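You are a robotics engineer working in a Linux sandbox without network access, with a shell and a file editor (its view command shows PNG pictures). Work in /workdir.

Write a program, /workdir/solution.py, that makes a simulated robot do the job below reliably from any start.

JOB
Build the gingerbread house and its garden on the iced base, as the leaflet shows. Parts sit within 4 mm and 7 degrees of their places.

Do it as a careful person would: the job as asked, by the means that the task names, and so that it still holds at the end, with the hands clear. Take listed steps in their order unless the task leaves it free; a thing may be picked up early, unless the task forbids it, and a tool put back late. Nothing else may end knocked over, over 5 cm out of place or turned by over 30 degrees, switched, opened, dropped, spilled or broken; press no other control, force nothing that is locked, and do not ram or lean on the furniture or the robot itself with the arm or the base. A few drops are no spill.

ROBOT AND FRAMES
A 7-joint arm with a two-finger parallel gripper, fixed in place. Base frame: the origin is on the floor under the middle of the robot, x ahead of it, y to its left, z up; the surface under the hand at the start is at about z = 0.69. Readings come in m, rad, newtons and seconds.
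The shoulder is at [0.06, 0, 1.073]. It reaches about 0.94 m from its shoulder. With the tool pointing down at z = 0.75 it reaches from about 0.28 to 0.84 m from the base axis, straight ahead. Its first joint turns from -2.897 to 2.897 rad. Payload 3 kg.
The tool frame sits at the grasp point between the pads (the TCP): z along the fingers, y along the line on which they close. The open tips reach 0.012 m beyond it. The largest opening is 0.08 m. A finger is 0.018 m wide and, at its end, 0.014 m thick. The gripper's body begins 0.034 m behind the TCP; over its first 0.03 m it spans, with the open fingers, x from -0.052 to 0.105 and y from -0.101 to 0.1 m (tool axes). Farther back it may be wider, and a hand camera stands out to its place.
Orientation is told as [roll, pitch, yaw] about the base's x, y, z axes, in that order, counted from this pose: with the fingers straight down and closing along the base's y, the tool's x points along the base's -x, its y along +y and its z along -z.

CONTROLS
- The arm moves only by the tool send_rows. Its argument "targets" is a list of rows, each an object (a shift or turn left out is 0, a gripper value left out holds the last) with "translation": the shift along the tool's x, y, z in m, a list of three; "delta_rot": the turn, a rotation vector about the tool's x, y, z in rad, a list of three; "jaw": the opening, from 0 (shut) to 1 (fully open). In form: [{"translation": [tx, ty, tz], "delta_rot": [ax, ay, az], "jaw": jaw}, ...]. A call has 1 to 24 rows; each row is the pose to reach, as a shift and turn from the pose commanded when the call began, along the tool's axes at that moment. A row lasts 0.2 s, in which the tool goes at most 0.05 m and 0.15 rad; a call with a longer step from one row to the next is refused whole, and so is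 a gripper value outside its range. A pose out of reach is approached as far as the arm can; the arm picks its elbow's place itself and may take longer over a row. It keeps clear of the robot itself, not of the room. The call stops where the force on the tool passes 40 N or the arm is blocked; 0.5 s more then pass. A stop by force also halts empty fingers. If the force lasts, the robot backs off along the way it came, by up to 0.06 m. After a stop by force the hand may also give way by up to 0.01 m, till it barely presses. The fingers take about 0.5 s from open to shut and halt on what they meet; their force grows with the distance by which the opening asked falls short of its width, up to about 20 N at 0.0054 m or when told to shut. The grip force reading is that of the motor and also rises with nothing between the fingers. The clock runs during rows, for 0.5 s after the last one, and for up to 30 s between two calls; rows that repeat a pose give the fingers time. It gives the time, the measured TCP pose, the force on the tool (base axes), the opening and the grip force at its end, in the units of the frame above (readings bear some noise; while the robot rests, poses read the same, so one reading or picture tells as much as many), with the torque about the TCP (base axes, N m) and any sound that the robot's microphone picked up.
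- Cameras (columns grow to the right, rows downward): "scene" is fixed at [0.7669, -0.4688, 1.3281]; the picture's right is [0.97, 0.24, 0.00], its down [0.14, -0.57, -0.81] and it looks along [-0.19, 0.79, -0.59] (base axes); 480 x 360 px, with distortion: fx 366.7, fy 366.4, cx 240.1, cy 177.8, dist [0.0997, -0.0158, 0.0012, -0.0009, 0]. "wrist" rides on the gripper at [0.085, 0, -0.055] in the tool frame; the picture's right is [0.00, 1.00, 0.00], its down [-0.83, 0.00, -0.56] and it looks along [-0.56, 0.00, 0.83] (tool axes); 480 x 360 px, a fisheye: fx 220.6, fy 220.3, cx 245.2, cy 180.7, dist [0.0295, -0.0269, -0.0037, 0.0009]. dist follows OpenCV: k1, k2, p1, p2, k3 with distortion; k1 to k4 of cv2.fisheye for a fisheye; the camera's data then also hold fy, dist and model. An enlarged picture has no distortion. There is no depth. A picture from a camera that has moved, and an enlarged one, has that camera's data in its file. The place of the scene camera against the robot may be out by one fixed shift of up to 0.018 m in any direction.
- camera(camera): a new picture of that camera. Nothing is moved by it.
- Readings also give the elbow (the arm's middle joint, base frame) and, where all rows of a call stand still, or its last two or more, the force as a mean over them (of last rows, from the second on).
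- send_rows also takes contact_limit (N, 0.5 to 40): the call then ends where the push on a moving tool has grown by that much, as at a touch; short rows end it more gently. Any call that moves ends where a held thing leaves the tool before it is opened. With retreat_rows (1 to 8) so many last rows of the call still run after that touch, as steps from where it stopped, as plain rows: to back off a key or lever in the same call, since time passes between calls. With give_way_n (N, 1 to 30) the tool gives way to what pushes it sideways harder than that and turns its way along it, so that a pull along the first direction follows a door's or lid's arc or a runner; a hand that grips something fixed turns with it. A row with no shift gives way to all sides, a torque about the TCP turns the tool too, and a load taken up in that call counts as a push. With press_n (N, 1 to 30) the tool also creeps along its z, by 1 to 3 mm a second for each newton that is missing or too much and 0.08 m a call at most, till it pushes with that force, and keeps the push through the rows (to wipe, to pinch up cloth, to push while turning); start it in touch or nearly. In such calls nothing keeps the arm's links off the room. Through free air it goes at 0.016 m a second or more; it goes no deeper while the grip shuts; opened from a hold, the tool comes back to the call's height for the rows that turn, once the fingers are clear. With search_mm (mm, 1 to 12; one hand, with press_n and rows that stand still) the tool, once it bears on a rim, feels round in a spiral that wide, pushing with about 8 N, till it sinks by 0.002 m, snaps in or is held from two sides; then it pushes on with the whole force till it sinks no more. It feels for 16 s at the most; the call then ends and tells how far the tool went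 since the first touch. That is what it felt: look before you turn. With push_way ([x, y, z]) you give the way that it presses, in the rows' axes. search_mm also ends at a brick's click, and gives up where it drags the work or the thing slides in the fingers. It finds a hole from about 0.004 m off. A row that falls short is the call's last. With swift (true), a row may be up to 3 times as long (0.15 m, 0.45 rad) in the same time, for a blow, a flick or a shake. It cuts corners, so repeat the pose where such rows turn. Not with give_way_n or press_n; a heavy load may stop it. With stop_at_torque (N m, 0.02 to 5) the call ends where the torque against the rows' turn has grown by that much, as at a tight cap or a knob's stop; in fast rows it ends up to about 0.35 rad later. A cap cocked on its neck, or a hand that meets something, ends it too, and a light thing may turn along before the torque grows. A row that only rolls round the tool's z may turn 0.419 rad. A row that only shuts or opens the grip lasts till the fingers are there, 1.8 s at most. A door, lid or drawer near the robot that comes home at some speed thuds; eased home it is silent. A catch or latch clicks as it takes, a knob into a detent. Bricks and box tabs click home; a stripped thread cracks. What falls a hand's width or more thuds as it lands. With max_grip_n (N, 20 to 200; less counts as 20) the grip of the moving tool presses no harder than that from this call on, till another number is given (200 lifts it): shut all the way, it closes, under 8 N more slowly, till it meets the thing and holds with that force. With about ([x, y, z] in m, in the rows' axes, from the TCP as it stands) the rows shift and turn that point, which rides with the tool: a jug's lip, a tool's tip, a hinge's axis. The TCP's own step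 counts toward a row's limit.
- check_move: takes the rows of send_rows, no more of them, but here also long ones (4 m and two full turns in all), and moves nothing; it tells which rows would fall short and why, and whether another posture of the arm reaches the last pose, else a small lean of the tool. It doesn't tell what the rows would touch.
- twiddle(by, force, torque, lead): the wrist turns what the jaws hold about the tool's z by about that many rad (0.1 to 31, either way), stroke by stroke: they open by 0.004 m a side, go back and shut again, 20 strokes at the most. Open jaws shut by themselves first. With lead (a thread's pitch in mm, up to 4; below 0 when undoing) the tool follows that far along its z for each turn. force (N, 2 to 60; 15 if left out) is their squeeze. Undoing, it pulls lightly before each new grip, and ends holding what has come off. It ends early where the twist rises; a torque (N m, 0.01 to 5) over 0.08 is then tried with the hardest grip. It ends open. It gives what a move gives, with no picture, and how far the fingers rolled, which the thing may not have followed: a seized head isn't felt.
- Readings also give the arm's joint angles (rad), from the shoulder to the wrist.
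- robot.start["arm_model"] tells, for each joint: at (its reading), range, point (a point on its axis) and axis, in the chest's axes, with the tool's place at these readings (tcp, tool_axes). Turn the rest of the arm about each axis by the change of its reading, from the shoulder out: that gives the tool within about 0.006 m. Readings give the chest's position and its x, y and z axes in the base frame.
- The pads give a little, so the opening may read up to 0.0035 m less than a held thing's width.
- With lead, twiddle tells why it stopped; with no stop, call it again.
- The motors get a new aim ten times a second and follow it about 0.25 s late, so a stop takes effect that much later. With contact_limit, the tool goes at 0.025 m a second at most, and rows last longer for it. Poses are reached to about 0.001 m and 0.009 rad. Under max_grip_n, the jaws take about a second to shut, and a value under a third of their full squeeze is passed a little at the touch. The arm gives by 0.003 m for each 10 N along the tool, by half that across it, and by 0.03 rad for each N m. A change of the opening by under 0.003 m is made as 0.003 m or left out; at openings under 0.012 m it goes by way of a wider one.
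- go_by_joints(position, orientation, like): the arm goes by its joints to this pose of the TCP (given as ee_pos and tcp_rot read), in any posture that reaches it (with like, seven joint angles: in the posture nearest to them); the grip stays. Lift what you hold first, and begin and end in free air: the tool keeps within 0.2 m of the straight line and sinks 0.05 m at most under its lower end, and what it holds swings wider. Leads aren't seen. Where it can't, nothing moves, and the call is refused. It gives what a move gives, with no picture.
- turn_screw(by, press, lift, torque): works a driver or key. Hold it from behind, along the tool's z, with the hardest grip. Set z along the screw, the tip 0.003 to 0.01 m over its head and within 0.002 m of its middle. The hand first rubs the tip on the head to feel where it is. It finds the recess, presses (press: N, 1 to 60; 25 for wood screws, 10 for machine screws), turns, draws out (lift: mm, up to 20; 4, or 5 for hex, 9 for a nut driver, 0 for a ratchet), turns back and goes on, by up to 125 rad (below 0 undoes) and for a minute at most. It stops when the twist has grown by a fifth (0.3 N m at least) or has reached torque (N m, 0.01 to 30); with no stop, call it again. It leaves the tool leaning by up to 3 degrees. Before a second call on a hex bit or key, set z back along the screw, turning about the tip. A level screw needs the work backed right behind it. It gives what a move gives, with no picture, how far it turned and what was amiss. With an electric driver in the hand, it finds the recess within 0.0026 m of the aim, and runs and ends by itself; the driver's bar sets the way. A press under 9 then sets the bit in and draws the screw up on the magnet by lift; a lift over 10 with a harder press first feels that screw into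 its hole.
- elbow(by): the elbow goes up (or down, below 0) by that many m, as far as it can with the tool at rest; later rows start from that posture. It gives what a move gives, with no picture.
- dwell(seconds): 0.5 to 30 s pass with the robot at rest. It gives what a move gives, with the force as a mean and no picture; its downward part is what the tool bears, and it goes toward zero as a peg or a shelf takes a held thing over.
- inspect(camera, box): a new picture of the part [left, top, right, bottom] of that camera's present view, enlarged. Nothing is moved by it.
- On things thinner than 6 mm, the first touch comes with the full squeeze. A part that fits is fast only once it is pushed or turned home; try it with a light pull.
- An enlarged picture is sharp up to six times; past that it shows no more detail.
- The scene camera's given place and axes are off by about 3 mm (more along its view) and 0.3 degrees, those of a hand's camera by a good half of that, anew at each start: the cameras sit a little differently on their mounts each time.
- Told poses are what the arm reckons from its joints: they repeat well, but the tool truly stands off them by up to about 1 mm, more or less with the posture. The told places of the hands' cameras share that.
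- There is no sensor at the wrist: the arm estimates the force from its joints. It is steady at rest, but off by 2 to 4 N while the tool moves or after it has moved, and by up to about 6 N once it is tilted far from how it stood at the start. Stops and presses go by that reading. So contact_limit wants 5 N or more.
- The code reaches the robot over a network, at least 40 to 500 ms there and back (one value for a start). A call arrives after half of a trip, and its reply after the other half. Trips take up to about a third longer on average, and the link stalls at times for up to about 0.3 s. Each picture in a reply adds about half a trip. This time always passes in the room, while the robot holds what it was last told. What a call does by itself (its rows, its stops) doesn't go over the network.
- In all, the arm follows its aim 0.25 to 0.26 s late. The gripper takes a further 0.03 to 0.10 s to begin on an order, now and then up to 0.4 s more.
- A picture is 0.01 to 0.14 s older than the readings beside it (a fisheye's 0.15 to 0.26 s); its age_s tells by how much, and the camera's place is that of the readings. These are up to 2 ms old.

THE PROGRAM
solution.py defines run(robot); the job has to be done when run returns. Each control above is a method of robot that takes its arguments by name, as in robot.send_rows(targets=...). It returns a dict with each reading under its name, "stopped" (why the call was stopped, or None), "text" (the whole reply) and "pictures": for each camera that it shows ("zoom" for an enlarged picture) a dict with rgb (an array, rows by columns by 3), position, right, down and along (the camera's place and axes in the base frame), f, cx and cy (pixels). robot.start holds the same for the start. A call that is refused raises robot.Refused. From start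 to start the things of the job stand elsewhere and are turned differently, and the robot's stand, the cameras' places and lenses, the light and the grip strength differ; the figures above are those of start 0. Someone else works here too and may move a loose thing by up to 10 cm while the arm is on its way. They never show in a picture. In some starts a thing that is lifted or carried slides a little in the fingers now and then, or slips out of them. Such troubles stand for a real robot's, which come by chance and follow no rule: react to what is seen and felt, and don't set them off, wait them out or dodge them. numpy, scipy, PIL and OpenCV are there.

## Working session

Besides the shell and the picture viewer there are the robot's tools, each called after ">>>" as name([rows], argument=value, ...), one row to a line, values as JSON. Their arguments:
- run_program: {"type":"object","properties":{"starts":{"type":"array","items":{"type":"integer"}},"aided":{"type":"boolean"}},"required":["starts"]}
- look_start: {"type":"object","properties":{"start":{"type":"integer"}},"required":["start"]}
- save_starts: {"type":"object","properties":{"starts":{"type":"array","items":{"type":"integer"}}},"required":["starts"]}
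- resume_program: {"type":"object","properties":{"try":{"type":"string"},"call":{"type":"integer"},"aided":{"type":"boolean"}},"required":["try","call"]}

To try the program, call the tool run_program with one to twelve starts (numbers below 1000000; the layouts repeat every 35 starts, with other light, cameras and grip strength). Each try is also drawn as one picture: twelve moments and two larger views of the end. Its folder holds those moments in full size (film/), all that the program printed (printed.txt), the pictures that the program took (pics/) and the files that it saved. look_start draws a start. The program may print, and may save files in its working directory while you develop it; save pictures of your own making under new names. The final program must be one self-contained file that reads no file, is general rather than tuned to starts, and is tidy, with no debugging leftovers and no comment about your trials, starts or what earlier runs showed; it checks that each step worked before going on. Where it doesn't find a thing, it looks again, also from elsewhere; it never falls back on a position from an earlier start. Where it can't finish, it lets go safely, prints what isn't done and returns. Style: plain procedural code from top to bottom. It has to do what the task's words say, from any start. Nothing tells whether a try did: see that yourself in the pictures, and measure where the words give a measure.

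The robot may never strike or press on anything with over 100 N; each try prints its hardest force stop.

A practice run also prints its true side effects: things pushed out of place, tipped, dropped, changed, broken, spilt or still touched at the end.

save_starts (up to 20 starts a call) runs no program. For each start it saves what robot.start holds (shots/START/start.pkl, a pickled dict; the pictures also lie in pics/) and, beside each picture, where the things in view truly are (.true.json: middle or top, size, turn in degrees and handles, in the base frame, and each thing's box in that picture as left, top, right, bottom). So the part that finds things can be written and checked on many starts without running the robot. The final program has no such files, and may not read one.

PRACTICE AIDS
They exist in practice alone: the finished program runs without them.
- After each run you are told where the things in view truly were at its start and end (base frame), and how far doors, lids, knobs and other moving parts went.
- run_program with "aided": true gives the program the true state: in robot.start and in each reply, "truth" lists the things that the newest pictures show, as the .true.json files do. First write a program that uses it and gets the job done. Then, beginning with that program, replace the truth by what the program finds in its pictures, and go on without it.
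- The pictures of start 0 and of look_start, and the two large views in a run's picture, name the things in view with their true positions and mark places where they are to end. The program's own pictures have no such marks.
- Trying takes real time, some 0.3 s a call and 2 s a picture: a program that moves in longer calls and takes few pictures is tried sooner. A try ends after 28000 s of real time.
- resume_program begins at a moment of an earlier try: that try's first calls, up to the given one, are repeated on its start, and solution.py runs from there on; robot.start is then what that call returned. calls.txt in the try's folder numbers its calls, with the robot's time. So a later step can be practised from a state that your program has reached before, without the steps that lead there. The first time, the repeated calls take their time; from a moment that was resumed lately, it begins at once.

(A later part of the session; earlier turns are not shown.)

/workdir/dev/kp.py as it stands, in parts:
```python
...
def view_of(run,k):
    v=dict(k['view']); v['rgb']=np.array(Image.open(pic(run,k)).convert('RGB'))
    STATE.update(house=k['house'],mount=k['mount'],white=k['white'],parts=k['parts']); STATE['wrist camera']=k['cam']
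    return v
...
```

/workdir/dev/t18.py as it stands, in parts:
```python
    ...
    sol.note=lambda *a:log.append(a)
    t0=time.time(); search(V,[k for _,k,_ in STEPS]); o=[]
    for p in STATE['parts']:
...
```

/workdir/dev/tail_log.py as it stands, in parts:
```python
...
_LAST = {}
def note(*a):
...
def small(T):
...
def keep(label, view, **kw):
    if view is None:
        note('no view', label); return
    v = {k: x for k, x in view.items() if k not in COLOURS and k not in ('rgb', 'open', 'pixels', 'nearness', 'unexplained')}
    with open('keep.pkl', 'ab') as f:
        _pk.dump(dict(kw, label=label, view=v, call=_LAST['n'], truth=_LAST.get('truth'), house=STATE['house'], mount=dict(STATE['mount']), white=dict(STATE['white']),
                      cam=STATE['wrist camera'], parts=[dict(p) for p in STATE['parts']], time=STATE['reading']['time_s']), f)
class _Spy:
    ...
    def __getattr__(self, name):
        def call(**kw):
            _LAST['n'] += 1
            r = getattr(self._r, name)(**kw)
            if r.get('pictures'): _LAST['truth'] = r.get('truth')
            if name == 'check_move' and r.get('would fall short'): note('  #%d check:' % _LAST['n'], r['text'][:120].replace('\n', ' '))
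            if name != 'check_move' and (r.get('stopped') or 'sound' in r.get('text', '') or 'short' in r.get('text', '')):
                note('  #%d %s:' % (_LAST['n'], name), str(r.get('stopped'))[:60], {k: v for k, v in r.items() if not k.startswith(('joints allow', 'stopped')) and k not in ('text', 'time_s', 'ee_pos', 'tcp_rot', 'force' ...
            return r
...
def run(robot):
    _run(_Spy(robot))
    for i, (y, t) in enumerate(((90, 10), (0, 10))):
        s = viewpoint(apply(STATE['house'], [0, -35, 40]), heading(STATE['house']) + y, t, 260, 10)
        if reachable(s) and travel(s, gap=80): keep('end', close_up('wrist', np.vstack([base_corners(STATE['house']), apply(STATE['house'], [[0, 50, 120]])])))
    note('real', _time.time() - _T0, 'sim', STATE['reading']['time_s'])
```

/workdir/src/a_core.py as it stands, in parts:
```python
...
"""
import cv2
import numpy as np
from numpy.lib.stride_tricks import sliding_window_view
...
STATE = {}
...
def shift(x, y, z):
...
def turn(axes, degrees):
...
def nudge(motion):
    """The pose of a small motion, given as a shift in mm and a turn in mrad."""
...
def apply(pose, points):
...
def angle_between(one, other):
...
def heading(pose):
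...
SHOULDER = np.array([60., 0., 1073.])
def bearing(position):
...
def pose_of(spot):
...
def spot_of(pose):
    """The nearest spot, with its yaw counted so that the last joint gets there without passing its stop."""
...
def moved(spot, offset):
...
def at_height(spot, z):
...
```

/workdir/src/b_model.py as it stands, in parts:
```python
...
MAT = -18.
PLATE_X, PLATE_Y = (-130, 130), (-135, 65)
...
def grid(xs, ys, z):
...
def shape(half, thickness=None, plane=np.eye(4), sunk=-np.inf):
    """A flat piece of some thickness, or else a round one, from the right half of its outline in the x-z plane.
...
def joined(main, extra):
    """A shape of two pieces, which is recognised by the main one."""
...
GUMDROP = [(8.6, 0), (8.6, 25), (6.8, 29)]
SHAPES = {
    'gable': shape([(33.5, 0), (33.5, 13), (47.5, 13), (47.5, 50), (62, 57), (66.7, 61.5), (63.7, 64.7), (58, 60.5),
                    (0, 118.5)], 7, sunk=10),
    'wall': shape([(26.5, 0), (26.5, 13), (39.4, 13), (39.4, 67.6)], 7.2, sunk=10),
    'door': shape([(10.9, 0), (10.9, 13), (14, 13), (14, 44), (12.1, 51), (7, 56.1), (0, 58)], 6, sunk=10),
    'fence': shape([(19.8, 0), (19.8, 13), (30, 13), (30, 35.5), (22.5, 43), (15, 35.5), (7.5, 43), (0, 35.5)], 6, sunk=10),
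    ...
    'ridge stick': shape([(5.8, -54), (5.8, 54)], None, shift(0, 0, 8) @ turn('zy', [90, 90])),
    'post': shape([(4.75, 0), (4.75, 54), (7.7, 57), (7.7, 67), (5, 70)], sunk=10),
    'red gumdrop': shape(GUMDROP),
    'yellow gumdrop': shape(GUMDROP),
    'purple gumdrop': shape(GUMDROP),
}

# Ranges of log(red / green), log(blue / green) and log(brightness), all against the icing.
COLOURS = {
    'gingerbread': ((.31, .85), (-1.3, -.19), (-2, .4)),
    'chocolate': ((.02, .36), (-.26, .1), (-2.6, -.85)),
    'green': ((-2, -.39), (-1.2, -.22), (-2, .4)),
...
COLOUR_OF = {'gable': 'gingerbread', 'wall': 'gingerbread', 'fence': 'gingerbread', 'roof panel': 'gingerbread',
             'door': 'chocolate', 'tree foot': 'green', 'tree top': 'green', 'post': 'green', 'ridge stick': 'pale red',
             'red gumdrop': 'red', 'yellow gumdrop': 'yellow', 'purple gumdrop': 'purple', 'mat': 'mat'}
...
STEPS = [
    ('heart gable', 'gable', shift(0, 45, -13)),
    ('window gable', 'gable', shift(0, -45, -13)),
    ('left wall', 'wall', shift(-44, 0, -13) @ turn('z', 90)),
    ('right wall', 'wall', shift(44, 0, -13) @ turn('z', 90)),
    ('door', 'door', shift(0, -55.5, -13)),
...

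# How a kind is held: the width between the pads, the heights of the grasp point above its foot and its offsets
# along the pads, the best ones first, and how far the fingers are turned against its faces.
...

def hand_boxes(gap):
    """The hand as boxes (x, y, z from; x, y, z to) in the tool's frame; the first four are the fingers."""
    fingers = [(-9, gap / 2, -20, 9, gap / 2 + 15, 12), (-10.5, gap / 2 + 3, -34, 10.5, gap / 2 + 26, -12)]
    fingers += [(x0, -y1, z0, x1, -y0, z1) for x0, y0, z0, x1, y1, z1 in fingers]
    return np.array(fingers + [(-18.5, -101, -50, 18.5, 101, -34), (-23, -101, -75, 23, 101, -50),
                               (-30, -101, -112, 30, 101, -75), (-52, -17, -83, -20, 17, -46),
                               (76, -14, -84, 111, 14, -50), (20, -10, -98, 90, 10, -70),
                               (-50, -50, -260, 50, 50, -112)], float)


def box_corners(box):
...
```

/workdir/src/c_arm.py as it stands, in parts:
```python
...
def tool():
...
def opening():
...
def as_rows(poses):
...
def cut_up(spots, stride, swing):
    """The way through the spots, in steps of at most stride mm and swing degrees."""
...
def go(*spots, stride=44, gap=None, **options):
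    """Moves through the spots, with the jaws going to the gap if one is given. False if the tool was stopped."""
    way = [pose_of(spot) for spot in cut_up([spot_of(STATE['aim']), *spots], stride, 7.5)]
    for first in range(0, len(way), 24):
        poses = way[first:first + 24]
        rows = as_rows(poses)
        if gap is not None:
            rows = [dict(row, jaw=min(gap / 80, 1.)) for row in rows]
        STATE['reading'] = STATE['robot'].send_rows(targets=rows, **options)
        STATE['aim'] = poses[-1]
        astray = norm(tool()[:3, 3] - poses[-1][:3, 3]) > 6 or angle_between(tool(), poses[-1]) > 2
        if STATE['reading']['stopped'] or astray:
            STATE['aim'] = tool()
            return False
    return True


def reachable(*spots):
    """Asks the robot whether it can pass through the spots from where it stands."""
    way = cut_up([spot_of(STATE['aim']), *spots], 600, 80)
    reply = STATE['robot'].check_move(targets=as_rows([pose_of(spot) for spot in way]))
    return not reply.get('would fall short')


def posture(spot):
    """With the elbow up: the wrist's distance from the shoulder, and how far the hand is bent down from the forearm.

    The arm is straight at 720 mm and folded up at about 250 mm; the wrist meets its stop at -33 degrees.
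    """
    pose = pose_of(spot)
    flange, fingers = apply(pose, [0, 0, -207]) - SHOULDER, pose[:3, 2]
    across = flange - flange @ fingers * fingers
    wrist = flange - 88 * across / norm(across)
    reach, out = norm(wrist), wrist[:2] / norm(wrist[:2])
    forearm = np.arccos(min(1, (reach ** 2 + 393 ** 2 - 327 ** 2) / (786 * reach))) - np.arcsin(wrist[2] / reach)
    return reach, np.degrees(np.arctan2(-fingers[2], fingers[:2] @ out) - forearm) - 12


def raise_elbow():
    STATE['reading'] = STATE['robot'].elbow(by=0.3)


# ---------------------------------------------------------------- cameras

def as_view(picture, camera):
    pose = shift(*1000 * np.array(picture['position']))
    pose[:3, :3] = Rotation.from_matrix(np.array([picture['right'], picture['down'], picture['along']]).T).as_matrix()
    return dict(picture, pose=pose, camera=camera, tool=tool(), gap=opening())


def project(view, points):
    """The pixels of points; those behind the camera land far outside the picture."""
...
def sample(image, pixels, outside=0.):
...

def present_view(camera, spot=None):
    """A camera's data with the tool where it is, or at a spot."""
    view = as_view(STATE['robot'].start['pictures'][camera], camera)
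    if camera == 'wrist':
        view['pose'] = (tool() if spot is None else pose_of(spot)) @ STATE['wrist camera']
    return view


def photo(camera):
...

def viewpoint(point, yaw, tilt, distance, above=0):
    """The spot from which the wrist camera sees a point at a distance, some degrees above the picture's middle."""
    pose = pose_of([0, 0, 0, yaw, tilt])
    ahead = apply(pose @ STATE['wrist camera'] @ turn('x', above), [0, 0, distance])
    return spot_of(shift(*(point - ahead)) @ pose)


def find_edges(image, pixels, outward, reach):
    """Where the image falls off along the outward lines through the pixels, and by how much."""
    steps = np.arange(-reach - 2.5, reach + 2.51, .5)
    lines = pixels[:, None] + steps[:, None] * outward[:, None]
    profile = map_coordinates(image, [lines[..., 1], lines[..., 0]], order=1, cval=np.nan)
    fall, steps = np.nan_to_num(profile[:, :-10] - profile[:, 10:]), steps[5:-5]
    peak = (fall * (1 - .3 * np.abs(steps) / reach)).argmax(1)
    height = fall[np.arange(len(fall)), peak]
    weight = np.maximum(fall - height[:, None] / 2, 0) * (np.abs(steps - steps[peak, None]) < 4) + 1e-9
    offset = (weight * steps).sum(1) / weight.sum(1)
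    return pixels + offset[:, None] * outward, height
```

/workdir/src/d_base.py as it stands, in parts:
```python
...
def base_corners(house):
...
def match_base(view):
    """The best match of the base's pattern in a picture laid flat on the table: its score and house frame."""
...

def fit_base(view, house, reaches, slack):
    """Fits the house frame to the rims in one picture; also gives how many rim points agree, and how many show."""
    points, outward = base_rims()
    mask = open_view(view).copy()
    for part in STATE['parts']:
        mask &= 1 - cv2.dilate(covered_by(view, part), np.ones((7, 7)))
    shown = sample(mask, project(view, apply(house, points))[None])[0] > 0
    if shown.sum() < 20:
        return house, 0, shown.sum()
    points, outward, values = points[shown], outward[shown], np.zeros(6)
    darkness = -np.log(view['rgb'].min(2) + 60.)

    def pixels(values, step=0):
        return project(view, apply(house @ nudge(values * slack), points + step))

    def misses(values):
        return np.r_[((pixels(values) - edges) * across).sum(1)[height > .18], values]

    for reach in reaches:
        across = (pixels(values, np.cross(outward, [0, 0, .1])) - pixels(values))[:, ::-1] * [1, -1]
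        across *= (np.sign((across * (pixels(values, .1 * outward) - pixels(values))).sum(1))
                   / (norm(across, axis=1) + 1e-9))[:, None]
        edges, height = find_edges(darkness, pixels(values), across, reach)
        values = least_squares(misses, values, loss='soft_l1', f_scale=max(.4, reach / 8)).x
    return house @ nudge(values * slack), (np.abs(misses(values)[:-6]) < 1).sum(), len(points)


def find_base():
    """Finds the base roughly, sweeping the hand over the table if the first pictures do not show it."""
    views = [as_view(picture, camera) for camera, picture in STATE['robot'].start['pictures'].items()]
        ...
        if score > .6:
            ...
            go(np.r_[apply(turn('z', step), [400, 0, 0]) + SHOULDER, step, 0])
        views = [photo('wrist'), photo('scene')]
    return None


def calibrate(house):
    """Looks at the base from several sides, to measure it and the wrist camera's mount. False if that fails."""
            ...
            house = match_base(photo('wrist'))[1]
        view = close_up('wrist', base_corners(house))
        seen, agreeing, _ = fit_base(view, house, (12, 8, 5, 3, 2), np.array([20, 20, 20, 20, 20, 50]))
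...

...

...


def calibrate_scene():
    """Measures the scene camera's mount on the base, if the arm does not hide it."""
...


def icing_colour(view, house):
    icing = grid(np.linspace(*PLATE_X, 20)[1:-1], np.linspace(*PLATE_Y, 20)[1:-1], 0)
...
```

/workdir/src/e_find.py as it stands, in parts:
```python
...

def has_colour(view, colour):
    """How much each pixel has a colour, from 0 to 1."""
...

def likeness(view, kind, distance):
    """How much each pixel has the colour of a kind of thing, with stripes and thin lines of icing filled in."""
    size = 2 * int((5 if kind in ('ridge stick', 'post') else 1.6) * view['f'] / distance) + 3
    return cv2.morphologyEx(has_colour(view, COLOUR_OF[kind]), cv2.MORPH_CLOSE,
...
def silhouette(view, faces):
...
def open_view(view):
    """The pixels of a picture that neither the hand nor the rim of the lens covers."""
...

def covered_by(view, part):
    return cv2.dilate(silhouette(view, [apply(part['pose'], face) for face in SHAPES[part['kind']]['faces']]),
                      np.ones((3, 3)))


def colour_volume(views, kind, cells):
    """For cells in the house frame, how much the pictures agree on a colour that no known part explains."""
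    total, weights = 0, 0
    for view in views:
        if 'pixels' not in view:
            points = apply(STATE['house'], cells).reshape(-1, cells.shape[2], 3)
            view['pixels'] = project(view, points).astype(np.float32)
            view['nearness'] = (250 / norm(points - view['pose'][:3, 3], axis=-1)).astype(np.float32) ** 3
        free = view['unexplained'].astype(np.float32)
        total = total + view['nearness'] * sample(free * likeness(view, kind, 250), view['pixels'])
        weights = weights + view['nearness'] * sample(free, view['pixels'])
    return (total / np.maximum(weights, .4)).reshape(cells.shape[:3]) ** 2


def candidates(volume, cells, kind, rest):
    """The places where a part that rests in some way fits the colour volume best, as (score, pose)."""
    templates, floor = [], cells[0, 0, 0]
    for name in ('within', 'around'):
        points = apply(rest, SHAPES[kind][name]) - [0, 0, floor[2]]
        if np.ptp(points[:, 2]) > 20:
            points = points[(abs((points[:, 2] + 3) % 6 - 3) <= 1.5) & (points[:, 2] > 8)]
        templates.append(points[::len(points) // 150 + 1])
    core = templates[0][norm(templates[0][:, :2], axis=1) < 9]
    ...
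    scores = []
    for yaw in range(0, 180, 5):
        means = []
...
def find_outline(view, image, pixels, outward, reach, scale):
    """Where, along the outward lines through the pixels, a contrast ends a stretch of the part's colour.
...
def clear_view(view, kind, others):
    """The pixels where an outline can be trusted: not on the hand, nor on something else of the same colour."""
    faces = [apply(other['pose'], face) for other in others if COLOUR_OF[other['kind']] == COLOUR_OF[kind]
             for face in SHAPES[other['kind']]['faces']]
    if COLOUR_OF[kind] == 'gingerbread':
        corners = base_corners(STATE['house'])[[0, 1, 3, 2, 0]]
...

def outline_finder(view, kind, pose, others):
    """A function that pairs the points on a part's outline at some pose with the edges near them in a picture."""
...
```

```bash
cd /workdir && cp -r src dev/src_013b && python3 - <<'E'
s=open('src/b_model.py').read()
s=s.replace("""    'post': shape([(4.75, 0), (4.75, 54), (7.7, 57), (7.7, 67), (5, 70)], sunk=10),""","""    'post': joined(shape([(5, 54), (7.5, 57), (7.5, 67), (5, 70)]), shape([(4.75, 0), (4.75, 54)])),""")
s=s.replace("""    'purple gumdrop': shape(GUMDROP),
}
""","""    'purple gumdrop': shape(GUMDROP),
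}
KINDS = list(SHAPES)
for held_kind, half_length in {'gable': 42, 'wall': 35, 'door': 19, 'fence': 28, 'tree foot': 22, 'tree top': 34,
                               'post': 14}.items():
    SHAPES[held_kind + ' holder'] = shape([(half_length, 0), (half_length, 10)], 26)
""")
a=s.index("# How a kind is held"); b=s.index("def hand_boxes")
s=s[:a]+'''# The ways to hold a kind: the width between the pads, the frame in which the fingers close along y, the heights of
# the grasp point and its offsets along the pads in that frame (the best ones first), and the tilts of the hand.
FACES, EDGES, ENDS = np.eye(4), turn('z', 90), shift(0, 0, 34) @ turn('zy', [90, 90])
UPRIGHT, SLANTED = (0, 12, 22, 30, 38, 46), (39, 61, 35, 43, 57)
GRIPS = {
    'gable': [(8, FACES, (95, 100), (0,), UPRIGHT)],
    'wall': [(8, FACES, (52, 56, 60), (0, 8), UPRIGHT), (8, FACES, (54,), (26,), (45, 38, 52)),
             (68, ENDS, (14,), (12.5,), SLANTED)],
    'door': [(28, EDGES, (38,), (9, 11), UPRIGHT), (28, EDGES, (38,), (13,), SLANTED)],
    'fence': [(6, FACES, (31, 34), (0, 8, 15), UPRIGHT), (60, EDGES, (30, 32), (13,), SLANTED)],
    'tree foot': [(6, FACES, (44, 48), (0, 5), UPRIGHT), (43, EDGES, (36,), (13,), SLANTED)],
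    'tree top': [(6, FACES, (60, 63), (0,), UPRIGHT), (31, EDGES, (43,), (13,), SLANTED)],
    'roof panel': [(22, FACES, (24, 26), (0,), (0, 15))],
    'ridge stick': [(12, FACES, (16,), (0, 12), (0,))],
    'post': [(15, FACES, (64, 67), (0, 3, 6), UPRIGHT), (15, FACES, (63,), (8.5,), SLANTED)],
    'gumdrop': [(17, FACES, (27, 29), (0,), UPRIGHT), (17, FACES, (27, 29), (8,), SLANTED)],
}
# How a kind is put in, as heights above its seat: where it may first meet something, below which it is caught, and
# where it is let go.
IN_SLOT, IN_HOLDER = (13, 8.5, -1), (10, 6, -1)
SEATING = {'gable': IN_SLOT, 'wall': IN_SLOT, 'door': IN_SLOT, 'fence': IN_SLOT, 'tree foot': IN_SLOT,
           'tree top': (54, 23, 9), 'roof panel': (8, 25, 0), 'ridge stick': (8, 25, 4), 'post': IN_SLOT,
           'gumdrop': (13, 8.5, 2)}
for sweet in ('red gumdrop', 'yellow gumdrop', 'purple gumdrop'):
    GRIPS[sweet], SEATING[sweet] = GRIPS['gumdrop'], SEATING['gumdrop']
FEELING = [(0, 0), (0, 1.3), (0, -1.3), (2, 0), (-2, 0), (0, 2.6), (0, -2.6), (2, 1.5), (-2, -1.5), (2, -1.5),
           (-2, 1.5), (4, 0), (-4, 0)]
BACK_OFF = 35


'''+s[b:]
s+='''

def faces_of(thing):
    return [apply(thing['pose'], face) for face in SHAPES[thing['kind']]['faces']]


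def skin_of(thing):
    return apply(thing['pose'], SHAPES[thing['kind']]['skin'])


def box_around(thing, margin=5):
    body = SHAPES[thing['kind']]['skin']
    return apply(thing['pose'], box_corners(np.r_[body.min(0) - margin, body.max(0) + margin]))


def others_than(part):
    return [other for other in STATE['parts'] if other is not part]
'''
open('src/b_model.py','w').write(s)

s=open('src/c_arm.py').read()
s=s.replace("""        astray = norm(tool()[:3, 3] - poses[-1][:3, 3]) > 6 or angle_between(tool(), poses[-1]) > 2
        if STATE['reading']['stopped'] or astray:
            STATE['aim'] = tool()
            return False
""","""        astray = norm(tool()[:3, 3] - poses[-1][:3, 3]) > 6 or angle_between(tool(), poses[-1]) > 2
        if STATE['reading']['stopped'] or astray or 'out of reach' in STATE['reading']['text']:
            STATE['aim'] = tool()
        if STATE['reading']['stopped'] or astray:
            return False
""")
a=s.index("def reachable"); b=s.index("def posture")
s=s[:a]+'''def go_up(height, **options):
    return go(moved(spot_of(STATE['aim']), (0, 0, height)), **options)


def set_jaws(gap, rows, **options):
    STATE['reading'] = STATE['robot'].send_rows(targets=[{'jaw': min(gap / 80, 1.)}] * rows, **options)


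def reachable(*spots):
    """Asks the robot whether it can pass through the spots from where it stands."""
    way = [spot_of(STATE['aim'])]
    for spot in cut_up([*way, *spots], 600, 80):
        way += [spot] if norm(spot - way[-1]) > 1 else []
    try:
        reply = STATE['robot'].check_move(targets=as_rows([pose_of(spot) for spot in way[1:] or way]))
    except STATE['robot'].Refused:
        return False
    return not reply.get('would fall short')


'''+s[b:]
a=s.index("def raise_elbow"); b=s.index("# ---------------------------------------------------------------- cameras")
s=s[:a]+'''def unwind(always=False):
    """Raises the elbow; an arm that has got twisted first goes to a plain posture high above the table."""
    joints = STATE['reading']['joint angles']
    if always or abs(joints[2]) > 1 or abs(joints[4]) > 1.4 or joints[5] < -.1:
        go(at_height(spot_of(STATE['aim']), 1060))
        note('unwind', np.round(joints, 2), tool()[:3, 3].round(), STATE['reading']['joint angles'])
        direction = bearing(tool()[:3, 3])
        position = SHOULDER + apply(turn('z', direction), [420, 0, 0])
        try:
            STATE['reading'] = STATE['robot'].go_by_joints(
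                position=(position / 1000).tolist(), orientation=[0, 0, np.radians(direction + 45)],
                like=[np.radians(direction), 0, 0, 2.2, 0, .9, -.8])
            STATE['aim'] = tool()
        except STATE['robot'].Refused:
            note('REFUSED go_by_joints')
            go(np.r_[position, spot_of(STATE['aim'])[3:]])
        note('unwound', tool()[:3, 3].round(), STATE['reading']['joint angles'])
    STATE['reading'] = STATE['robot'].elbow(by=.3)


'''+s[b:]
a=s.index("def present_view"); b=s.index("def viewpoint")
s=s[:a]+'''def photo(camera='wrist'):
    return as_view(STATE['robot'].camera(camera=camera)['pictures'][camera], camera)


def close_up(points):
    """An enlarged picture of the wrist camera that shows the points, or the whole picture if they are out of view."""
    view = as_view(STATE['robot'].start['pictures']['wrist'], 'wrist')
    pixels = project(dict(view, pose=tool() @ STATE['wrist camera']), points)
    middle, half = (pixels.min(0) + pixels.max(0)) / 2, max(40, .55 * np.ptp(pixels, axis=0).max() + 5)
    box = np.r_[middle - half, middle + half].clip(0, [480, 360, 480, 360]).round().astype(int)
    if min(box[2:] - box[:2]) < 30:
        return photo()
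    return as_view(STATE['robot'].inspect(camera='wrist', box=box.tolist())['pictures']['zoom'], 'wrist')


'''+s[b:]
a=s.index("def find_edges")
fe=s[a:]; s=s[:a].rstrip()+'\n'
s=s.replace("""    return dict(picture, pose=pose, camera=camera, tool=tool(), gap=opening())
""","""    return dict(picture, pose=pose, camera=camera, tool=tool(), gap=opening())
""")
open('src/c_arm.py','w').write(s)

s=open('src/d_base.py').read()
s=s.replace("def fit_base(",fe.rstrip()+"\n\n\ndef fit_base(")
a=s.index("def calibrate_scene"); b=s.index("def icing_colour")
s=s[:a]+s[b:]
s=s.replace("close_up('wrist', base_corners(house))","close_up(base_corners(house))").replace("photo('wrist')","photo()")
s+='''

def base_shift(view):
    """The house frame as a picture shows it, and how far the base's corners have gone; endless if it is not there."""
    house, agreeing, shown = fit_base(view, STATE['house'], (10, 6, 4, 2), np.array([5, 5, 0, 0, 0, 20]))
    note('base', small(inv(STATE['house']) @ house), agreeing, shown)
    if shown < 60:
        return STATE['house'], 0
    gone = norm(base_corners(house) - base_corners(STATE['house']), axis=1).max()
    return house, gone if agreeing > .45 * shown else np.inf


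def follow_base(view):
    """Follows the base, with all that stands on it, if a picture from above shows that it has been shifted."""
    house, gone = base_shift(view)
    if gone > 8:
        score, house = match_base(photo())
        view = close_up(base_corners(house))
        house, agreeing, shown = fit_base(view, house, (12, 8, 5, 3, 2), np.array([20, 20, 0, 0, 0, 50]))
        note('base sought', score, small(inv(STATE['house']) @ house), agreeing, shown)
        house[2, 3], gone = STATE['house'][2, 3], gone if agreeing > max(60, .6 * shown) else 0
    if gone > 1.5:
        STATE['house'] = house
        for part in STATE['parts']:
            if part['place'] is not None:
                part['pose'] = house @ part['place']
'''
open('src/d_base.py','w').write(s)

s=open('src/e_find.py').read()
s=s.replace("(5 if kind in ('ridge stick', 'post') else 1.6)","(5 if kind == 'ridge stick' else 1.6)")
s=s.replace('''def covered_by(view, part):
    return cv2.dilate(silhouette(view, [apply(part['pose'], face) for face in SHAPES[part['kind']]['faces']]),
                      np.ones((3, 3)))
''','''def covered_by(view, thing):
    return cv2.dilate(silhouette(view, faces_of(thing)), np.ones((3, 3)))
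''')
a=s.index("def colour_volume"); b=s.index("def candidates")
s=s[:a]+'''def colour_volume(views, kind, cells):
    """For cells in the house frame, how much the pictures agree on a kind's colour where nothing known explains it."""
    volume = np.zeros(cells.shape[:3], np.float32)
    images = [np.dstack([view['free'] * likeness(view, kind, 250), view['free']]) for view in views]
    for level in range(len(cells)):
        sums = sum(view['nearness'][level][..., None] * sample(image, view['pixels'][level])
                   for view, image in zip(views, images))
        volume[level] = (sums[..., 0] / np.maximum(sums[..., 1], .4)) ** 2
    return volume


def rests(kind, fallen):
    """The ways in which a kind rests in the house frame, about the middle of what it is recognised by."""
    if not fallen:
        return [shift(0, 0, MAT)]
    body, middle = SHAPES[kind]['skin'], SHAPES[kind]['within'].mean(0)
    if kind in ('roof panel', 'ridge stick'):
        return [shift(0, 0, floor - body[:, 2].min()) for floor in (MAT, 0)]
    return [shift(0, 0, floor + body[:, 1].max()) @ turn('x', 90) @ shift(*-middle) for floor in (MAT, MAT + 6, 0)]


'''+s[b:]
s=s.replace("    for yaw in range(0, 180, 5):","    for yaw in range(0, 180 if rest[2, 2] > .5 else 360, 5):")
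s=s.replace("""    faces = [apply(other['pose'], face) for other in others if COLOUR_OF[other['kind']] == COLOUR_OF[kind]
             for face in SHAPES[other['kind']]['faces']]
""","""    faces = [face for other in others if COLOUR_OF[other['kind']] == COLOUR_OF[kind] for face in faces_of(other)]
""")
a=s.index("def outline_finder"); 
s=s[:a]+'''def outline_pairs(view, image, mask, model, pose, reach, scale):
    """The points on a part's outline that have an edge near them in a picture, those edges and the ways outward.

    Also gives how many points of the outline show.
    """
    body = silhouette(view, [apply(pose, face) for face in model['faces']]).astype(np.float32)
    body = cv2.GaussianBlur(body, (0, 0), 1.5)
    pixels = project(view, apply(pose, model['edges']))
    slope = np.stack([sample(cv2.Sobel(body, -1, 1 - i, i), pixels[None])[0] for i in (0, 1)], 1)
    across = (project(view, apply(pose, model['edges'] + model['along'])) - pixels)[:, ::-1] * [1, -1]
    across /= norm(across, axis=1, keepdims=True) + 1e-9
    rise = (slope * across).sum(1)
    shown = (abs(rise) > np.maximum(1, .8 * norm(slope, axis=1))) & (sample(body, pixels[None])[0] < .75)
    shown &= sample(mask, pixels[None])[0] > 0
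    outward = -across[shown] * np.sign(rise[shown, None])
    if not shown.any():
        return model['edges'][shown], outward, outward, 0
    edges, good = find_outline(view, image, pixels[shown], outward, reach, scale)
    good &= sample(mask, edges[None])[0] > 0
    return model['edges'][shown][good], edges[good], outward[good], shown.sum()


def fit_part(views, kind, pose, slack, reaches, others):
    """Fits a part's pose to its outline in the pictures, searching as far as the reaches, in mm.

    The slack tells how far it may shift (mm) and turn (mrad) about its middle, along the robot's axes. Also gives
    the share of the visible outline that agrees, and the number of points on that outline.
    """
    model, values = SHAPES[kind], np.zeros(7)
    middle = shift(*apply(pose, model['within'].mean(0)))
    distances = [norm(middle[:3, 3] - view['pose'][:3, 3]) for view in views]
    scales = [view['f'] / distance for view, distance in zip(views, distances)]
    images = [likeness(view, kind, distance) for view, distance in zip(views, distances)]
    masks = [clear_view(view, kind, others) for view in views]

    def trial(values):
        return middle @ nudge(values[:6] * slack) @ inv(middle) @ pose

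    def misses(values):
        at, bloat = trial(values), values[6] / 2
        return np.concatenate([((project(view, apply(at, points)) - edges) * outward).sum(1) + bloat
                               for view, (points, edges, outward, _) in zip(views, found)] + [2 * values])

    for reach in reaches:
        found = [outline_pairs(view, image, mask, model, trial(values), reach, scale)
                 for view, image, mask, scale in zip(views, images, masks, scales)]
        values = least_squares(misses, values, loss='soft_l1', f_scale=max(.7, .5 * np.mean(scales))).x
    agreeing = (np.abs(misses(values)[:-7]) < max(1.5, .8 * np.mean(scales))).sum()
    shown = sum(entry[3] for entry in found)
    return trial(values), agreeing / (shown + 1), shown


def search(views, wanted, fallen):
    """Looks for parts of the wanted kinds, the large ones first, and adds them to the known parts."""
    cells = np.stack([grid(np.arange(-480, 480, 3.), np.arange(-270, 190, 3.), MAT + z) for z in range(3, 125, 6)])
    cells = cells.astype(np.float32)
    for view in views:
        layers = (apply(STATE['house'], layer) for layer in cells)
        view['pixels'], view['nearness'] = zip(*[
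            (project(view, layer).clip(-9, 999).astype(np.float16),
             ((250 / norm(layer - view['pose'][:3, 3], axis=-1).clip(50)) ** 3).astype(np.float16)) for layer in layers])
        view['free'] = open_view(view).astype(np.float32)
        for thing in STATE['parts'] + STATE['holders']:
            view['free'] *= 1 - covered_by(view, thing)
    if 'mat' not in STATE:
        mat = cv2.erode((colour_volume(views, 'mat', cells[:1])[0] > .5).astype(np.uint8), np.ones((5, 5)))
        STATE['mat'] = cv2.convexHull(cells[0][mat > 0][:, :2])
    for kind in [kind for kind in KINDS if kind in wanted]:
        volume, rated = colour_volume(views, kind, cells), []
        for lying in (False, True)[:1 + fallen]:
            for score, pose in [found for rest in rests(kind, lying) for found in candidates(volume, cells, kind, rest)]:
                if cv2.pointPolygonTest(STATE['mat'], tuple((inv(STATE['house']) @ pose)[:2, 3]), True) < -15:
                    score /= 3
                nearest = sorted(views, key=lambda view: norm(view['pose'][:3, 3] - pose[:3, 3]))[:4]
                slack, reaches = (LYING, (6, 4, 2)) if lying else ((3, 3, 0, 0, 0, 15), (4, 2))
                pose, share, _ = fit_part(nearest, kind, pose, slack, reaches, STATE['parts'])
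                part = {'kind': kind, 'pose': pose, 'place': None, 'fallen': lying}
                rated.append((score * share, part, nearest))
        note(kind, [round(r[0], 2) for r in rated])
        missing = wanted.count(kind)
        for rating, part, nearest in sorted(rated, key=lambda entry: -entry[0]):
            apart = all(norm(skin_of(part).mean(0) - skin_of(other).mean(0)) > 16 for other in STATE['parts'])
            if missing and rating > .15 and apart:
                missing -= 1
                middle = apply(part['pose'], grid(np.arange(-20, 21.), np.arange(40, 90.), 0)[..., [0, 2, 1]])
                part['pink'] = max(sample(has_colour(view, 'pink'), project(view, middle)).mean() for view in nearest)
                STATE['parts'].append(part)
                for view in views:
                    view['free'] *= 1 - covered_by(view, part)
'''
s=s.replace("def has_colour(","STANDING, LYING = (5, 5, 0, 0, 0, 200), (4, 4, 3, 80, 80, 150)\n\n\ndef has_colour(")
open('src/e_find.py','w').write(s)
E
cat > src/f_plan.py <<'E'


# ---------------------------------------------------------------- planning

def obstacles(without=None):
    """Points on the icing, the parts and the holders, and in the room behind the base that is left to the leaflet."""
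    icing = grid(np.arange(PLATE_X[0], PLATE_X[1] + 1, 5), np.arange(PLATE_Y[0], PLATE_Y[1] + 1, 5), 0)
    things = [skin_of(thing) for thing in others_than(without) + STATE['holders']]
    return np.vstack([apply(STATE['house'], icing.reshape(-1, 3)), STATE['leaflet'], *things])


def box_distances(boxes, pose, points):
    """How far each box, given in the frame of a pose, stays from the points and the mat; 20 mm at the most."""
    local = apply(inv(pose), points)
    local = local[((local > boxes[:, :3].min(0) - 20) & (local < boxes[:, 3:].max(0) + 20)).all(1)]
    apart = np.maximum(boxes[:, None, :3] - local, local - boxes[:, None, 3:]).clip(0)
    lowest = pose[2, 3] + np.minimum(boxes[:, :3] * pose[2, :3], boxes[:, 3:] * pose[2, :3]).sum(1)
    return np.minimum(norm(apart, axis=-1).min(1, initial=20), lowest - STATE['house'][2, 3] - MAT)


def clearance(pose, gap, points):
    """The room around the hand; the fingers are allowed 4 mm less than the rest."""
    distances = box_distances(hand_boxes(gap), pose, points)
    return min(distances[:4].min() + 4, distances[4:].min())


def effort(spot):
    """Grows as the arm gets stretched or folded, or as its last joint nears a stop."""
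    twist, (reach, bend) = abs(spot[3] - bearing(spot) - 45), posture(spot)
    return (max(0, reach - 650) / 15 + max(0, 280 - reach) / 15 + max(0, twist - 125) / 12 + max(0, -bend) / 12
            + max(0, reach - 700) / 3 + 99 * (reach > 716))


def route(here, goal, gap, part=None, held=None):
    """The spots of a way up, across and down, no higher than the hand and a part held in it need."""
    points = obstacles(part)

    def free(spot):
        if part:
            body = SHAPES[part['kind']]['skin']
            box, pose = np.r_[body.min(0), body.max(0)][None], pose_of(spot) @ held
            if min(box_distances(box, shift(0, 0, -sag) @ pose, points)[0] for sag in (0, 20)) < 12:
                return False
        return clearance(pose_of(spot), gap, points) >= 14

    for height in np.arange(min(here[2], goal[2]), 1100, 15):
        start, end = at_height(here, max(here[2], height)), at_height(goal, max(goal[2], height))
        if all(free(spot) for spot in cut_up([start, start, end], 15, 8)[::-1]):
            break
    return [start, start, end, end, goal, goal]


def travel(goal, gap=None, part=None, held=None):
    return go(*route(spot_of(STATE['aim']), goal, max(gap or 0, opening()), part, held), gap=gap)


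def gap_for(width):
    return min(width + 12, 80)


def grasps(kind):
    """The ways to hold a kind of part, as (cost, width, pose of the tool in the part's frame)."""
    return [(3 * family + abs(tilt) / 12 + rank / 2 + abs(x) / 8, width, frame @ pose_of([x, 0, z, 0, tilt]))
            for family, (width, frame, heights, offsets, tilts) in enumerate(GRIPS[kind])
            for rank, z in enumerate(heights) for x in {*offsets, *(-x for x in offsets)}
            for tilt in {*tilts, *(-tilt for tilt in tilts)}]


def plans(part, goal):
    """Yields ways to move a part to a goal, the roomy and easy ones first."""
    kind, others, choices = part['kind'], obstacles(part), grasps(part['kind'])
    spins = range(0, 360, 15 if SHAPES[kind]['round'] and kind != 'ridge stick' else 180)
    ends = [[pose @ turn('z', spin) for spin in spins] for pose in (part['pose'], goal['pose'])]
    lifts, yaw, options = (0, max(0, goal['seating'][2])), spot_of(STATE['aim'])[3], []

    @cache
    def room(end, spin, index):
        pose, gap = shift(0, 0, lifts[end]) @ ends[end][spin], gap_for(choices[index][1])
        hand = pose_of(spot_of(pose @ choices[index][2]))
        points = np.vstack([others, apply(pose, SHAPES[kind]['skin'])])
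        least = 99
        for back, rise in ((0, 0), (15, 0), (BACK_OFF, 0), (0, 15), (0, 40)):
            if least > 3:
                least = min(least, clearance(shift(0, 0, rise) @ hand @ shift(0, 0, -back), gap, others if rise else points))
        return least

    def usable(poses, grasp):
        hands = [(spin, pose @ grasp) for spin, pose in enumerate(poses)]
        spots = [(spin, spot_of(hand)) for spin, hand in hands if abs(hand[2, 1]) < .2 and hand[2, 2] < -.4]
        return [(effort(spot), spin, spot[3]) for spin, spot in spots]

    for index, (cost, _, grasp) in enumerate(choices):
        picks = usable(ends[0], grasp)
        options += [(cost + e0 + e1 + (abs(y0 - y1) + abs(y0 - yaw)) / 150, index, s0, s1)
                    for e1, s1, y1 in (usable(ends[1], grasp) if picks else []) for e0, s0, y0 in picks if e0 + e1 < 99]
    options.sort()
    for penalty, low, high in ((0, 7.5, 99), (5, 5.5, 7.5), (10, 4.2, 5.5)):
        for cost, index, s0, s1 in options:
            if room(1, s1, index) >= low and low <= min(room(0, s0, index), room(1, s1, index)) < high:
                yield dict(goal, cost=cost + penalty, width=choices[index][1], grasp=choices[index][2],
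                           source=ends[0][s0], spin=turn('z', spins[s1]), room=(room(0, s0, index), room(1, s1, index)))


def way_in(kind, held, plan):
    """The last spots of the way to a goal, from free air to a little above the seat."""
    target, height = plan['pose'] @ plan['spin'], plan['seating'][0] + 24

    def over(height, twist=0):
        return spot_of(shift(0, 0, height) @ target @ turn('z', twist) @ inv(held))

    if kind == 'door' and plan['place'] is not None:
        return [moved(over(height), STATE['house'][:3, :3] @ (0, -22, 0)), over(height)]
    if kind == 'wall' and plan['place'] is not None:
        twist = min((30, -30), key=lambda twist: effort(over(42, twist)) + abs(over(42, twist)[3] - over(42)[3]) / 30)
        return [over(102, twist), over(42, twist), over(42), over(height)]
    return [over(height)]


def goals(part, place):
    """Yields where a part may be taken: to its place, or else to where it can be set down and gripped anew."""
    kind = part['kind']
    uphill = shift(4 * np.sign(place[2, 0]), 0, 0) if kind == 'roof panel' else np.eye(4)
    yield {'pose': STATE['house'] @ place @ uphill, 'seating': SEATING[kind], 'place': place}
    empty = [holder for holder in sorted(STATE['holders'], key=lambda holder: norm(holder['pose'][:2, 3]))
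             if all(norm(skin_of(other) - holder['pose'][:3, 3], axis=1).min() > 12 for other in STATE['parts'])]
    for holder in empty:
        if holder['kind'] == kind + ' holder':
            yield {'pose': holder['pose'], 'seating': IN_HOLDER, 'place': None}
    for holder in empty:
        if holder['kind'] == 'gable holder' and kind == 'wall' and part['fallen']:
            for spin in (0, 180):
                on_side = turn('z', spin) @ shift(-40.3, 0, 39.4) @ turn('y', 90)
                yield {'pose': holder['pose'] @ on_side, 'seating': IN_HOLDER, 'place': None}


def workable_plan(part, place):
    """The best plan whose whole way the arm can follow, or None."""
    for goal in goals(part, place):
        tried = set()
        for plan in plans(part, goal):
            hand, held, gap = plan['source'] @ plan['grasp'], inv(plan['grasp']), gap_for(plan['width'])
            pick, put = spot_of(hand), spot_of(plan['pose'] @ plan['spin'] @ plan['grasp'])
            manner = tuple((np.r_[pick[3:], put[3:]] / [25, 7, 25, 7]).round())
            if manner in tried:
                continue
            tried.add(manner)
            last = way_in(part['kind'], held, plan)
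            if reachable(*route(spot_of(STATE['aim']), spot_of(hand @ shift(0, 0, -BACK_OFF)), gap), pick,
                         *route(pick, last[0], gap, part, held), *last, put):
                note('plan', len(tried), round(plan['cost'], 1), np.round(plan['room'], 1), plan['width'], plan['grasp'][:3, 3].round(), pick.round(), put.round(), 'final' if plan['place'] is not None else 'STATION')
                return plan
            if len(tried) > 40:
                break
        note('no plan', len(tried))
    return None


def spot_above(thing, yaw, distances, slant=0, part=None):
    """A spot with this yaw from which the wrist camera looks down on a thing at about a slant, or None."""
    body, points = skin_of(thing), obstacles(part)
    top = np.r_[body[:, :2].mean(0), body[:, 2].max()]
    spots = [(abs(34 - tilt - above - slant) / 8 + distance / 50, viewpoint(top, yaw, tilt, distance, above))
             for tilt in (-15, 0, 15, 30, 45) for above in (19, 0) for distance in distances]
    for _, spot in sorted(spots, key=lambda entry: entry[0] + effort(entry[1]))[:20]:
        if clearance(pose_of(spot), 80, points) >= 15 and reachable(*route(spot_of(STATE['aim']), spot, 80)):
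            return spot
    return None
E
cat > src/g_job.py <<'E'


# ---------------------------------------------------------------- looking

def spots_over_mat(offset):
    """Spots for pictures of the whole mat: along its front, and back over its middle with the hand turned."""
    house, row = STATE['house'], np.array([-330, -210, -90, 90, 210, 330]) + offset
    spots = [spot_of(house @ pose_of([x, -110 - offset, 250, 90, -5])) for x in row]
    for x in row[::-1]:
        point = apply(house, [x, -30 - offset, 0])
        spots.append(min((viewpoint(point, heading(house) + yaw, 15, 290, 19) for yaw in (0, 180)),
                         key=lambda spot: effort(spot) + abs(spot[3] - spots[-1][3]) / 60))
    return spots


def spots_around(point):
    """Spots for pictures of a place on the mat, from above and from three sides."""
    point = np.r_[point[:2], STATE['house'][2, 3]]
    return [viewpoint(point, bearing(point) + swing, tilt, 290, 19)
            for swing, tilt in ((-70, -10), (0, 15), (0, -10), (110, -10), (110, 35))]


def survey(spots, wanted, fallen):
    """Takes pictures from the spots and looks in them for the wanted parts."""
    views = []
    for spot in spots:
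        if reachable(spot) and travel(spot, 80):
            views.append(photo())
            keep('survey', views[-1])
    if views:
        search(views, wanted, fallen)


def measure(part, yaw):
    """Looks down on a loose part, from several sides if it has fallen, and measures its pose. False if it is gone."""
    views = []
    for swing, slant in ((-80, 25), (80, 25), (0, 25), (0, 0)) if part['fallen'] else ((0, 0), (40, 0), (-40, 0)):
        spot = spot_above(part, yaw + swing, (130, 160, 200, 250), slant) if part['fallen'] or not views else None
        if spot is not None and travel(spot, 80):
            views.append(close_up(box_around(part)))
            keep('look', views[-1], kind=part['kind'], before=part['pose'], pose=part['pose'])
    if not views:
        return False
    before = part['pose']
    part['pose'], share, _ = fit_part(views, part['kind'], part['pose'], LYING if part['fallen'] else STANDING,
                                      (6, 4, 2.5, 1.5, 1), others_than(part))
    note('look', len(views), round(share, 2), small(inv(before) @ part['pose']))
    return share > .45


def is_there(part, view):
    """Whether a picture shows a part's outline where it should be; None if too little of that is in sight."""
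    _, share, shown = fit_part([view], part['kind'], part['pose'], (2, 2, 0, 0, 0, 20), (3, 2, 1.5), others_than(part))
    note('there', round(share, 2), shown)
    return share > .35 if shown > 20 else None


def stands(part):
    """Checks from above, and from other sides if need be, that a part is where it was put."""
    verdicts, yaw = [], spot_of(STATE['aim'])[3]
    for swing, slant in ((0, 0), (-70, 15), (70, 15)):
        spot = spot_above(part, yaw + swing, (200, 250), slant)
        if spot is not None and travel(spot, 80):
            view = close_up(np.vstack([base_corners(STATE['house']), box_around(part)]))
            keep('after', view, kind=part['kind'], target=part['pose'])
            follow_base(view)
            verdicts.append(is_there(part, view))
            if verdicts[-1]:
                return True
    return False not in verdicts


# ---------------------------------------------------------------- handling

def settle(point, target):
    """Shifts the tool until a point that rides with it is at the target."""
    for _ in range(4):
        error = target - apply(tool(), point)
        if norm(error[:2]) < .35 and norm(error) < .9:
            break
        go(moved(spot_of(STATE['aim']), error))


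def holds(plan):
    return abs(opening() + 1 - plan['width']) < 2.5 + plan['width'] / 20


def let_go(plan):
    set_jaws(gap_for(plan['width']), 2)
    go(spot_of(STATE['aim'] @ shift(0, 0, -BACK_OFF)), stride=8)


def pick_up(part, plan):
    """Takes a part and lifts it clear of its holder. Gives its pose in the hand, or None."""
    hand = plan['source'] @ plan['grasp']
    if not travel(spot_of(hand @ shift(0, 0, -BACK_OFF)), gap_for(plan['width'])):
        return None
    view = close_up(box_around(part))
    keep('pregrasp', view, kind=part['kind'], pose=part['pose'])
    if is_there(part, view) is False:
        return None
    if go(spot_of(hand), stride=4, contact_limit=8):
        settle(np.zeros(3), hand[:3, 3])
    else:
        go_up(1)
    error = inv(hand) @ tool()
    if norm(error[:3, 3]) < 3.5:
        swing = np.degrees(np.arctan2(error[0, 2], error[2, 2]))
        held = inv(plan['grasp'] @ shift(error[0, 3], 0, error[2, 3]) @ turn('y', swing))
        set_jaws(0, 3, max_grip_n=20)
        note('grip', small(error), opening(), STATE['reading']['joint angles'])
        keep('gripped', close_up(box_around({'kind': part['kind'], 'pose': tool() @ held}, 12)), kind=part['kind'], held=held)
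        if holds(plan) and go_up(20, stride=4) and holds(plan):
            return held
    note('PICK FAILED', small(error), opening())
    let_go(plan)
    return None


def lower(held, plan, offset, start):
    """Lowers the held part into its seat from a height, a little to one side. Gives the height that it reaches."""
    foot, seat = held[:3, 3], (plan['pose'] @ plan['spin'])[:3, 3]
    aside = apply(turn('z', spot_of(plan['pose'])[3]), [*offset, 0])

    def height():
        return apply(tool(), foot)[2] - seat[2]

    if go_up(start - height(), stride=3, contact_limit=7):
        settle(foot, seat + aside + [0, 0, start])
        go_up(plan['seating'][2] - height(), stride=1.2, contact_limit=7)
    note('lower', offset, (apply(tool(), foot) - seat).round(1), bool(STATE['reading']['stopped']), STATE['reading']['force'], opening())
    return height()


def insert(held, plan):
    """Puts the held part into its seat, feeling around where it meets a rim. True once it is in.

    A part that has slid down in the fingers stops early too. A touch beside its slot tells by how much it has slid.
    """
    entry, caught, _ = plan['seating']
    height, slide = lower(held, plan, (0, 0), entry + 2.5), 0
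    if height >= caught and holds(plan) and entry <= IN_SLOT[0]:
        height = lower(held, plan, (0, -6), height + entry + 2.5)
        slide = max(0, height - entry)
    for offset in FEELING:
        if height - slide < caught or not holds(plan):
            break
        height = lower(held, plan, offset, height + 2.5)
    return height - slide < caught


def put_down(part, held, plan):
    """Carries the held part to its goal and puts it in, if need be after a new look at the base. True if it went in."""
    def carry(spot):
        arrived = travel(spot, None, part, held) and holds(plan)
        part['pose'] = tool() @ held
        return arrived

    for again in (False, True):
        if again and plan['place'] is not None:
            house, middle = STATE['house'], apply(STATE['house'], [0, -35, 0])
            if carry(viewpoint(middle, spot_of(STATE['aim'])[3], 10, 330, 24)):
                follow_base(close_up(base_corners(house)))
            plan = dict(plan, pose=STATE['house'] @ inv(house) @ plan['pose'])
        way = way_in(part['kind'], held, plan)
        if holds(plan) and carry(way[0]):
            note('carried', opening(), STATE['reading']['joint angles'])
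            keep('lead', close_up(box_around(part, 12)), kind=part['kind'], held=held)
            keep('lead scene', photo('scene'), kind=part['kind'], held=held)
            if plan['place'] is not None and not again and base_shift(close_up(base_corners(STATE['house'])))[1] > 5:
                continue
            if go(*way, stride=3, contact_limit=7) and insert(held, plan):
                part.update(pose=plan['pose'] @ plan['spin'], place=plan['place'], fallen=False)
                return True
            note('NOT IN')
            if holds(plan):
                go(*way[::-1], stride=6)
        if not holds(plan):
            note('LOST', STATE['reading']['time_s'], (inv(STATE['house']) @ tool())[:3, 3].round())
            break
    return False


# ---------------------------------------------------------------- the job

def choose(name, kind, place):
    """The loose part for a step: the right gable, or the one of a pair that leaves the other an easy way, too."""
    loose = [part for part in STATE['parts'] if part['kind'] == kind and part['place'] is None]
    if kind == 'gable':
        loose = [part for part in loose if (part['pink'] > .15) == (name == 'heart gable')]

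    def cost(part, place):
        return next(plans(part, next(goals(part, place))), {'cost': 99})['cost']

    if len(loose) == 2:
        twin = next(other for other_name, other_kind, other in STEPS if other_kind == kind and other_name != name)
        return min((loose, loose[::-1]), key=lambda pair: cost(pair[0], place) + cost(pair[1], twin))[0]
    return loose[0] if loose else None


def find_again(kind, point):
    """Looks for a part that is not where it was: near a point first, then all over the mat. False if it stays lost."""
    known = len(STATE['parts'])
    for spots in ([] if point is None else [spots_around(point)]) + [spots_over_mat(0), spots_over_mat(40)]:
        unwind()
        survey(spots, [kind], True)
        if len(STATE['parts']) > known:
            note('found', (inv(STATE['house']) @ STATE['parts'][-1]['pose']).round(2)[:3])
            return True
    return False


def move_part(part, place):
    """One try to take a part to its place, or to where it is easier to grip. False if it is not to be seen after it."""
    plan = workable_plan(part, place)
    if plan is None:
        unwind(always=True)
    if not measure(part, spot_of(plan['source'] @ plan['grasp'] if plan else STATE['aim'])[3]):
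        return False
    plan = workable_plan(part, place)
    held = plan and pick_up(part, plan)
    if held is None:
        return True
    back = dict(plan, pose=plan['source'], spin=np.eye(4), seating=IN_HOLDER, place=None)
    inserted = put_down(part, held, plan) or holds(plan) and put_down(part, held, back)
    if not inserted and holds(plan):
        go_up(-80, stride=3, contact_limit=7)
    if part['place'] is not None:
        part['pose'] = STATE['house'] @ place
    let_go(plan)
    unwind()
    return inserted and stands(part)


def do_step(name, kind, place):
    """Brings a part to its place. False if that fails."""
    last_seen, moving = None, None
    for _ in range(8):
        note('=====', name, _, STATE['reading']['time_s'])
        unwind()
        part = moving or choose(name, kind, place)
        if part is None and not find_again(kind, last_seen):
            return False
        if part is not None:
            moving = part
            if not move_part(part, place):
                last_seen, moving, STATE['parts'] = part['pose'][:3, 3], None, others_than(part)
                if find_again(kind, last_seen) and kind != 'gable':
                    moving = STATE['parts'][-1]
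            elif part['place'] is not None:
                return True
    return False


def prepare(robot):
    """Finds the base and the parts. False if the base is not to be found."""
    STATE.update(robot=robot, reading=robot.start, parts=[], holders=[], white={},
                 mount={'wrist': np.eye(4), 'scene': np.eye(4)})
    STATE['aim'] = tool()
    STATE['wrist camera'] = inv(tool()) @ as_view(robot.start['pictures']['wrist'], 'wrist')['pose']
    house = find_base()
    go(at_height(spot_of(STATE['aim']), max(tool()[2, 3], 980)))
    if house is None or not calibrate(house):
        return False
    board = grid(np.arange(-160, 161, 10), np.arange(0, 290, 10), 0).reshape(-1, 3)
    STATE['leaflet'] = apply(STATE['house'] @ shift(0, 135, MAT) @ turn('x', 72), board)
    survey(spots_over_mat(0), [kind for _, kind, _ in STEPS], False)
    STATE['holders'] = [{'kind': part['kind'] + ' holder', 'pose': part['pose']} for part in STATE['parts']
                        if part['kind'] + ' holder' in SHAPES]
    return True


def run(robot):
    left = [name for name, _, _ in STEPS]
    if prepare(robot):
        for name, kind, place in STEPS:
            if not do_step(name, kind, place):
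                break
            left.remove(name)
        travel(at_height(spot_of(STATE['aim']), max(tool()[2, 3], 950)), 80)
    print('Not done: ' + ', '.join(left) if left else 'The house and its garden are built.')
E
python3 - <<'E'
s=open('/workdir/src/a_core.py').read()
s=s.replace('import cv2\n','from functools import cache\n\nimport cv2\n')
open('/workdir/src/a_core.py','w').write(s)
s=open('/workdir/dev/tail_log.py').read()
s=s.replace("close_up('wrist', np","close_up(np").replace("travel(s, gap=80)","travel(s, 80)").replace("'unexplained'","'free'").replace("parts=[dict(p) for p in STATE['parts']],","parts=[dict(p) for p in STATE['parts']], holders=[dict(p) for p in STATE['holders']],")
s=s.replace("            if name == 'check_move' and r.get('would fall short'): note('  #%d check:' % _LAST['n'], r['text'][:120].replace('\\n', ' '))\n","            if name == 'check_move' and r.get('would fall short'): note('  #%d check:' % _LAST['n'], r['text'][18:100].replace('\\n', ' '))\n")
open('/workdir/dev/tail_log.py','w').write(s)
s=open('/workdir/dev/kp.py').read()
s=s.replace("parts=k['parts']);","parts=k['parts'],holders=k.get('holders',[]));")
open('/workdir/dev/kp.py','w').write(s)
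E
./mk.sh; python3 --version; sed -i "s/search(V,\[k for _,k,_ in STEPS\])/search(V,[k for _,k,_ in STEPS],False)/" dev/t18.py; /usr/bin/time -v python3 dev/t18.py runs/013_start{0,5} 2>&1 | egrep "start|Maxim|Error|line" | cut -c1-300
```

```text
Python 3.13.15
bash: line 885: /usr/bin/time: No such file or directory
```

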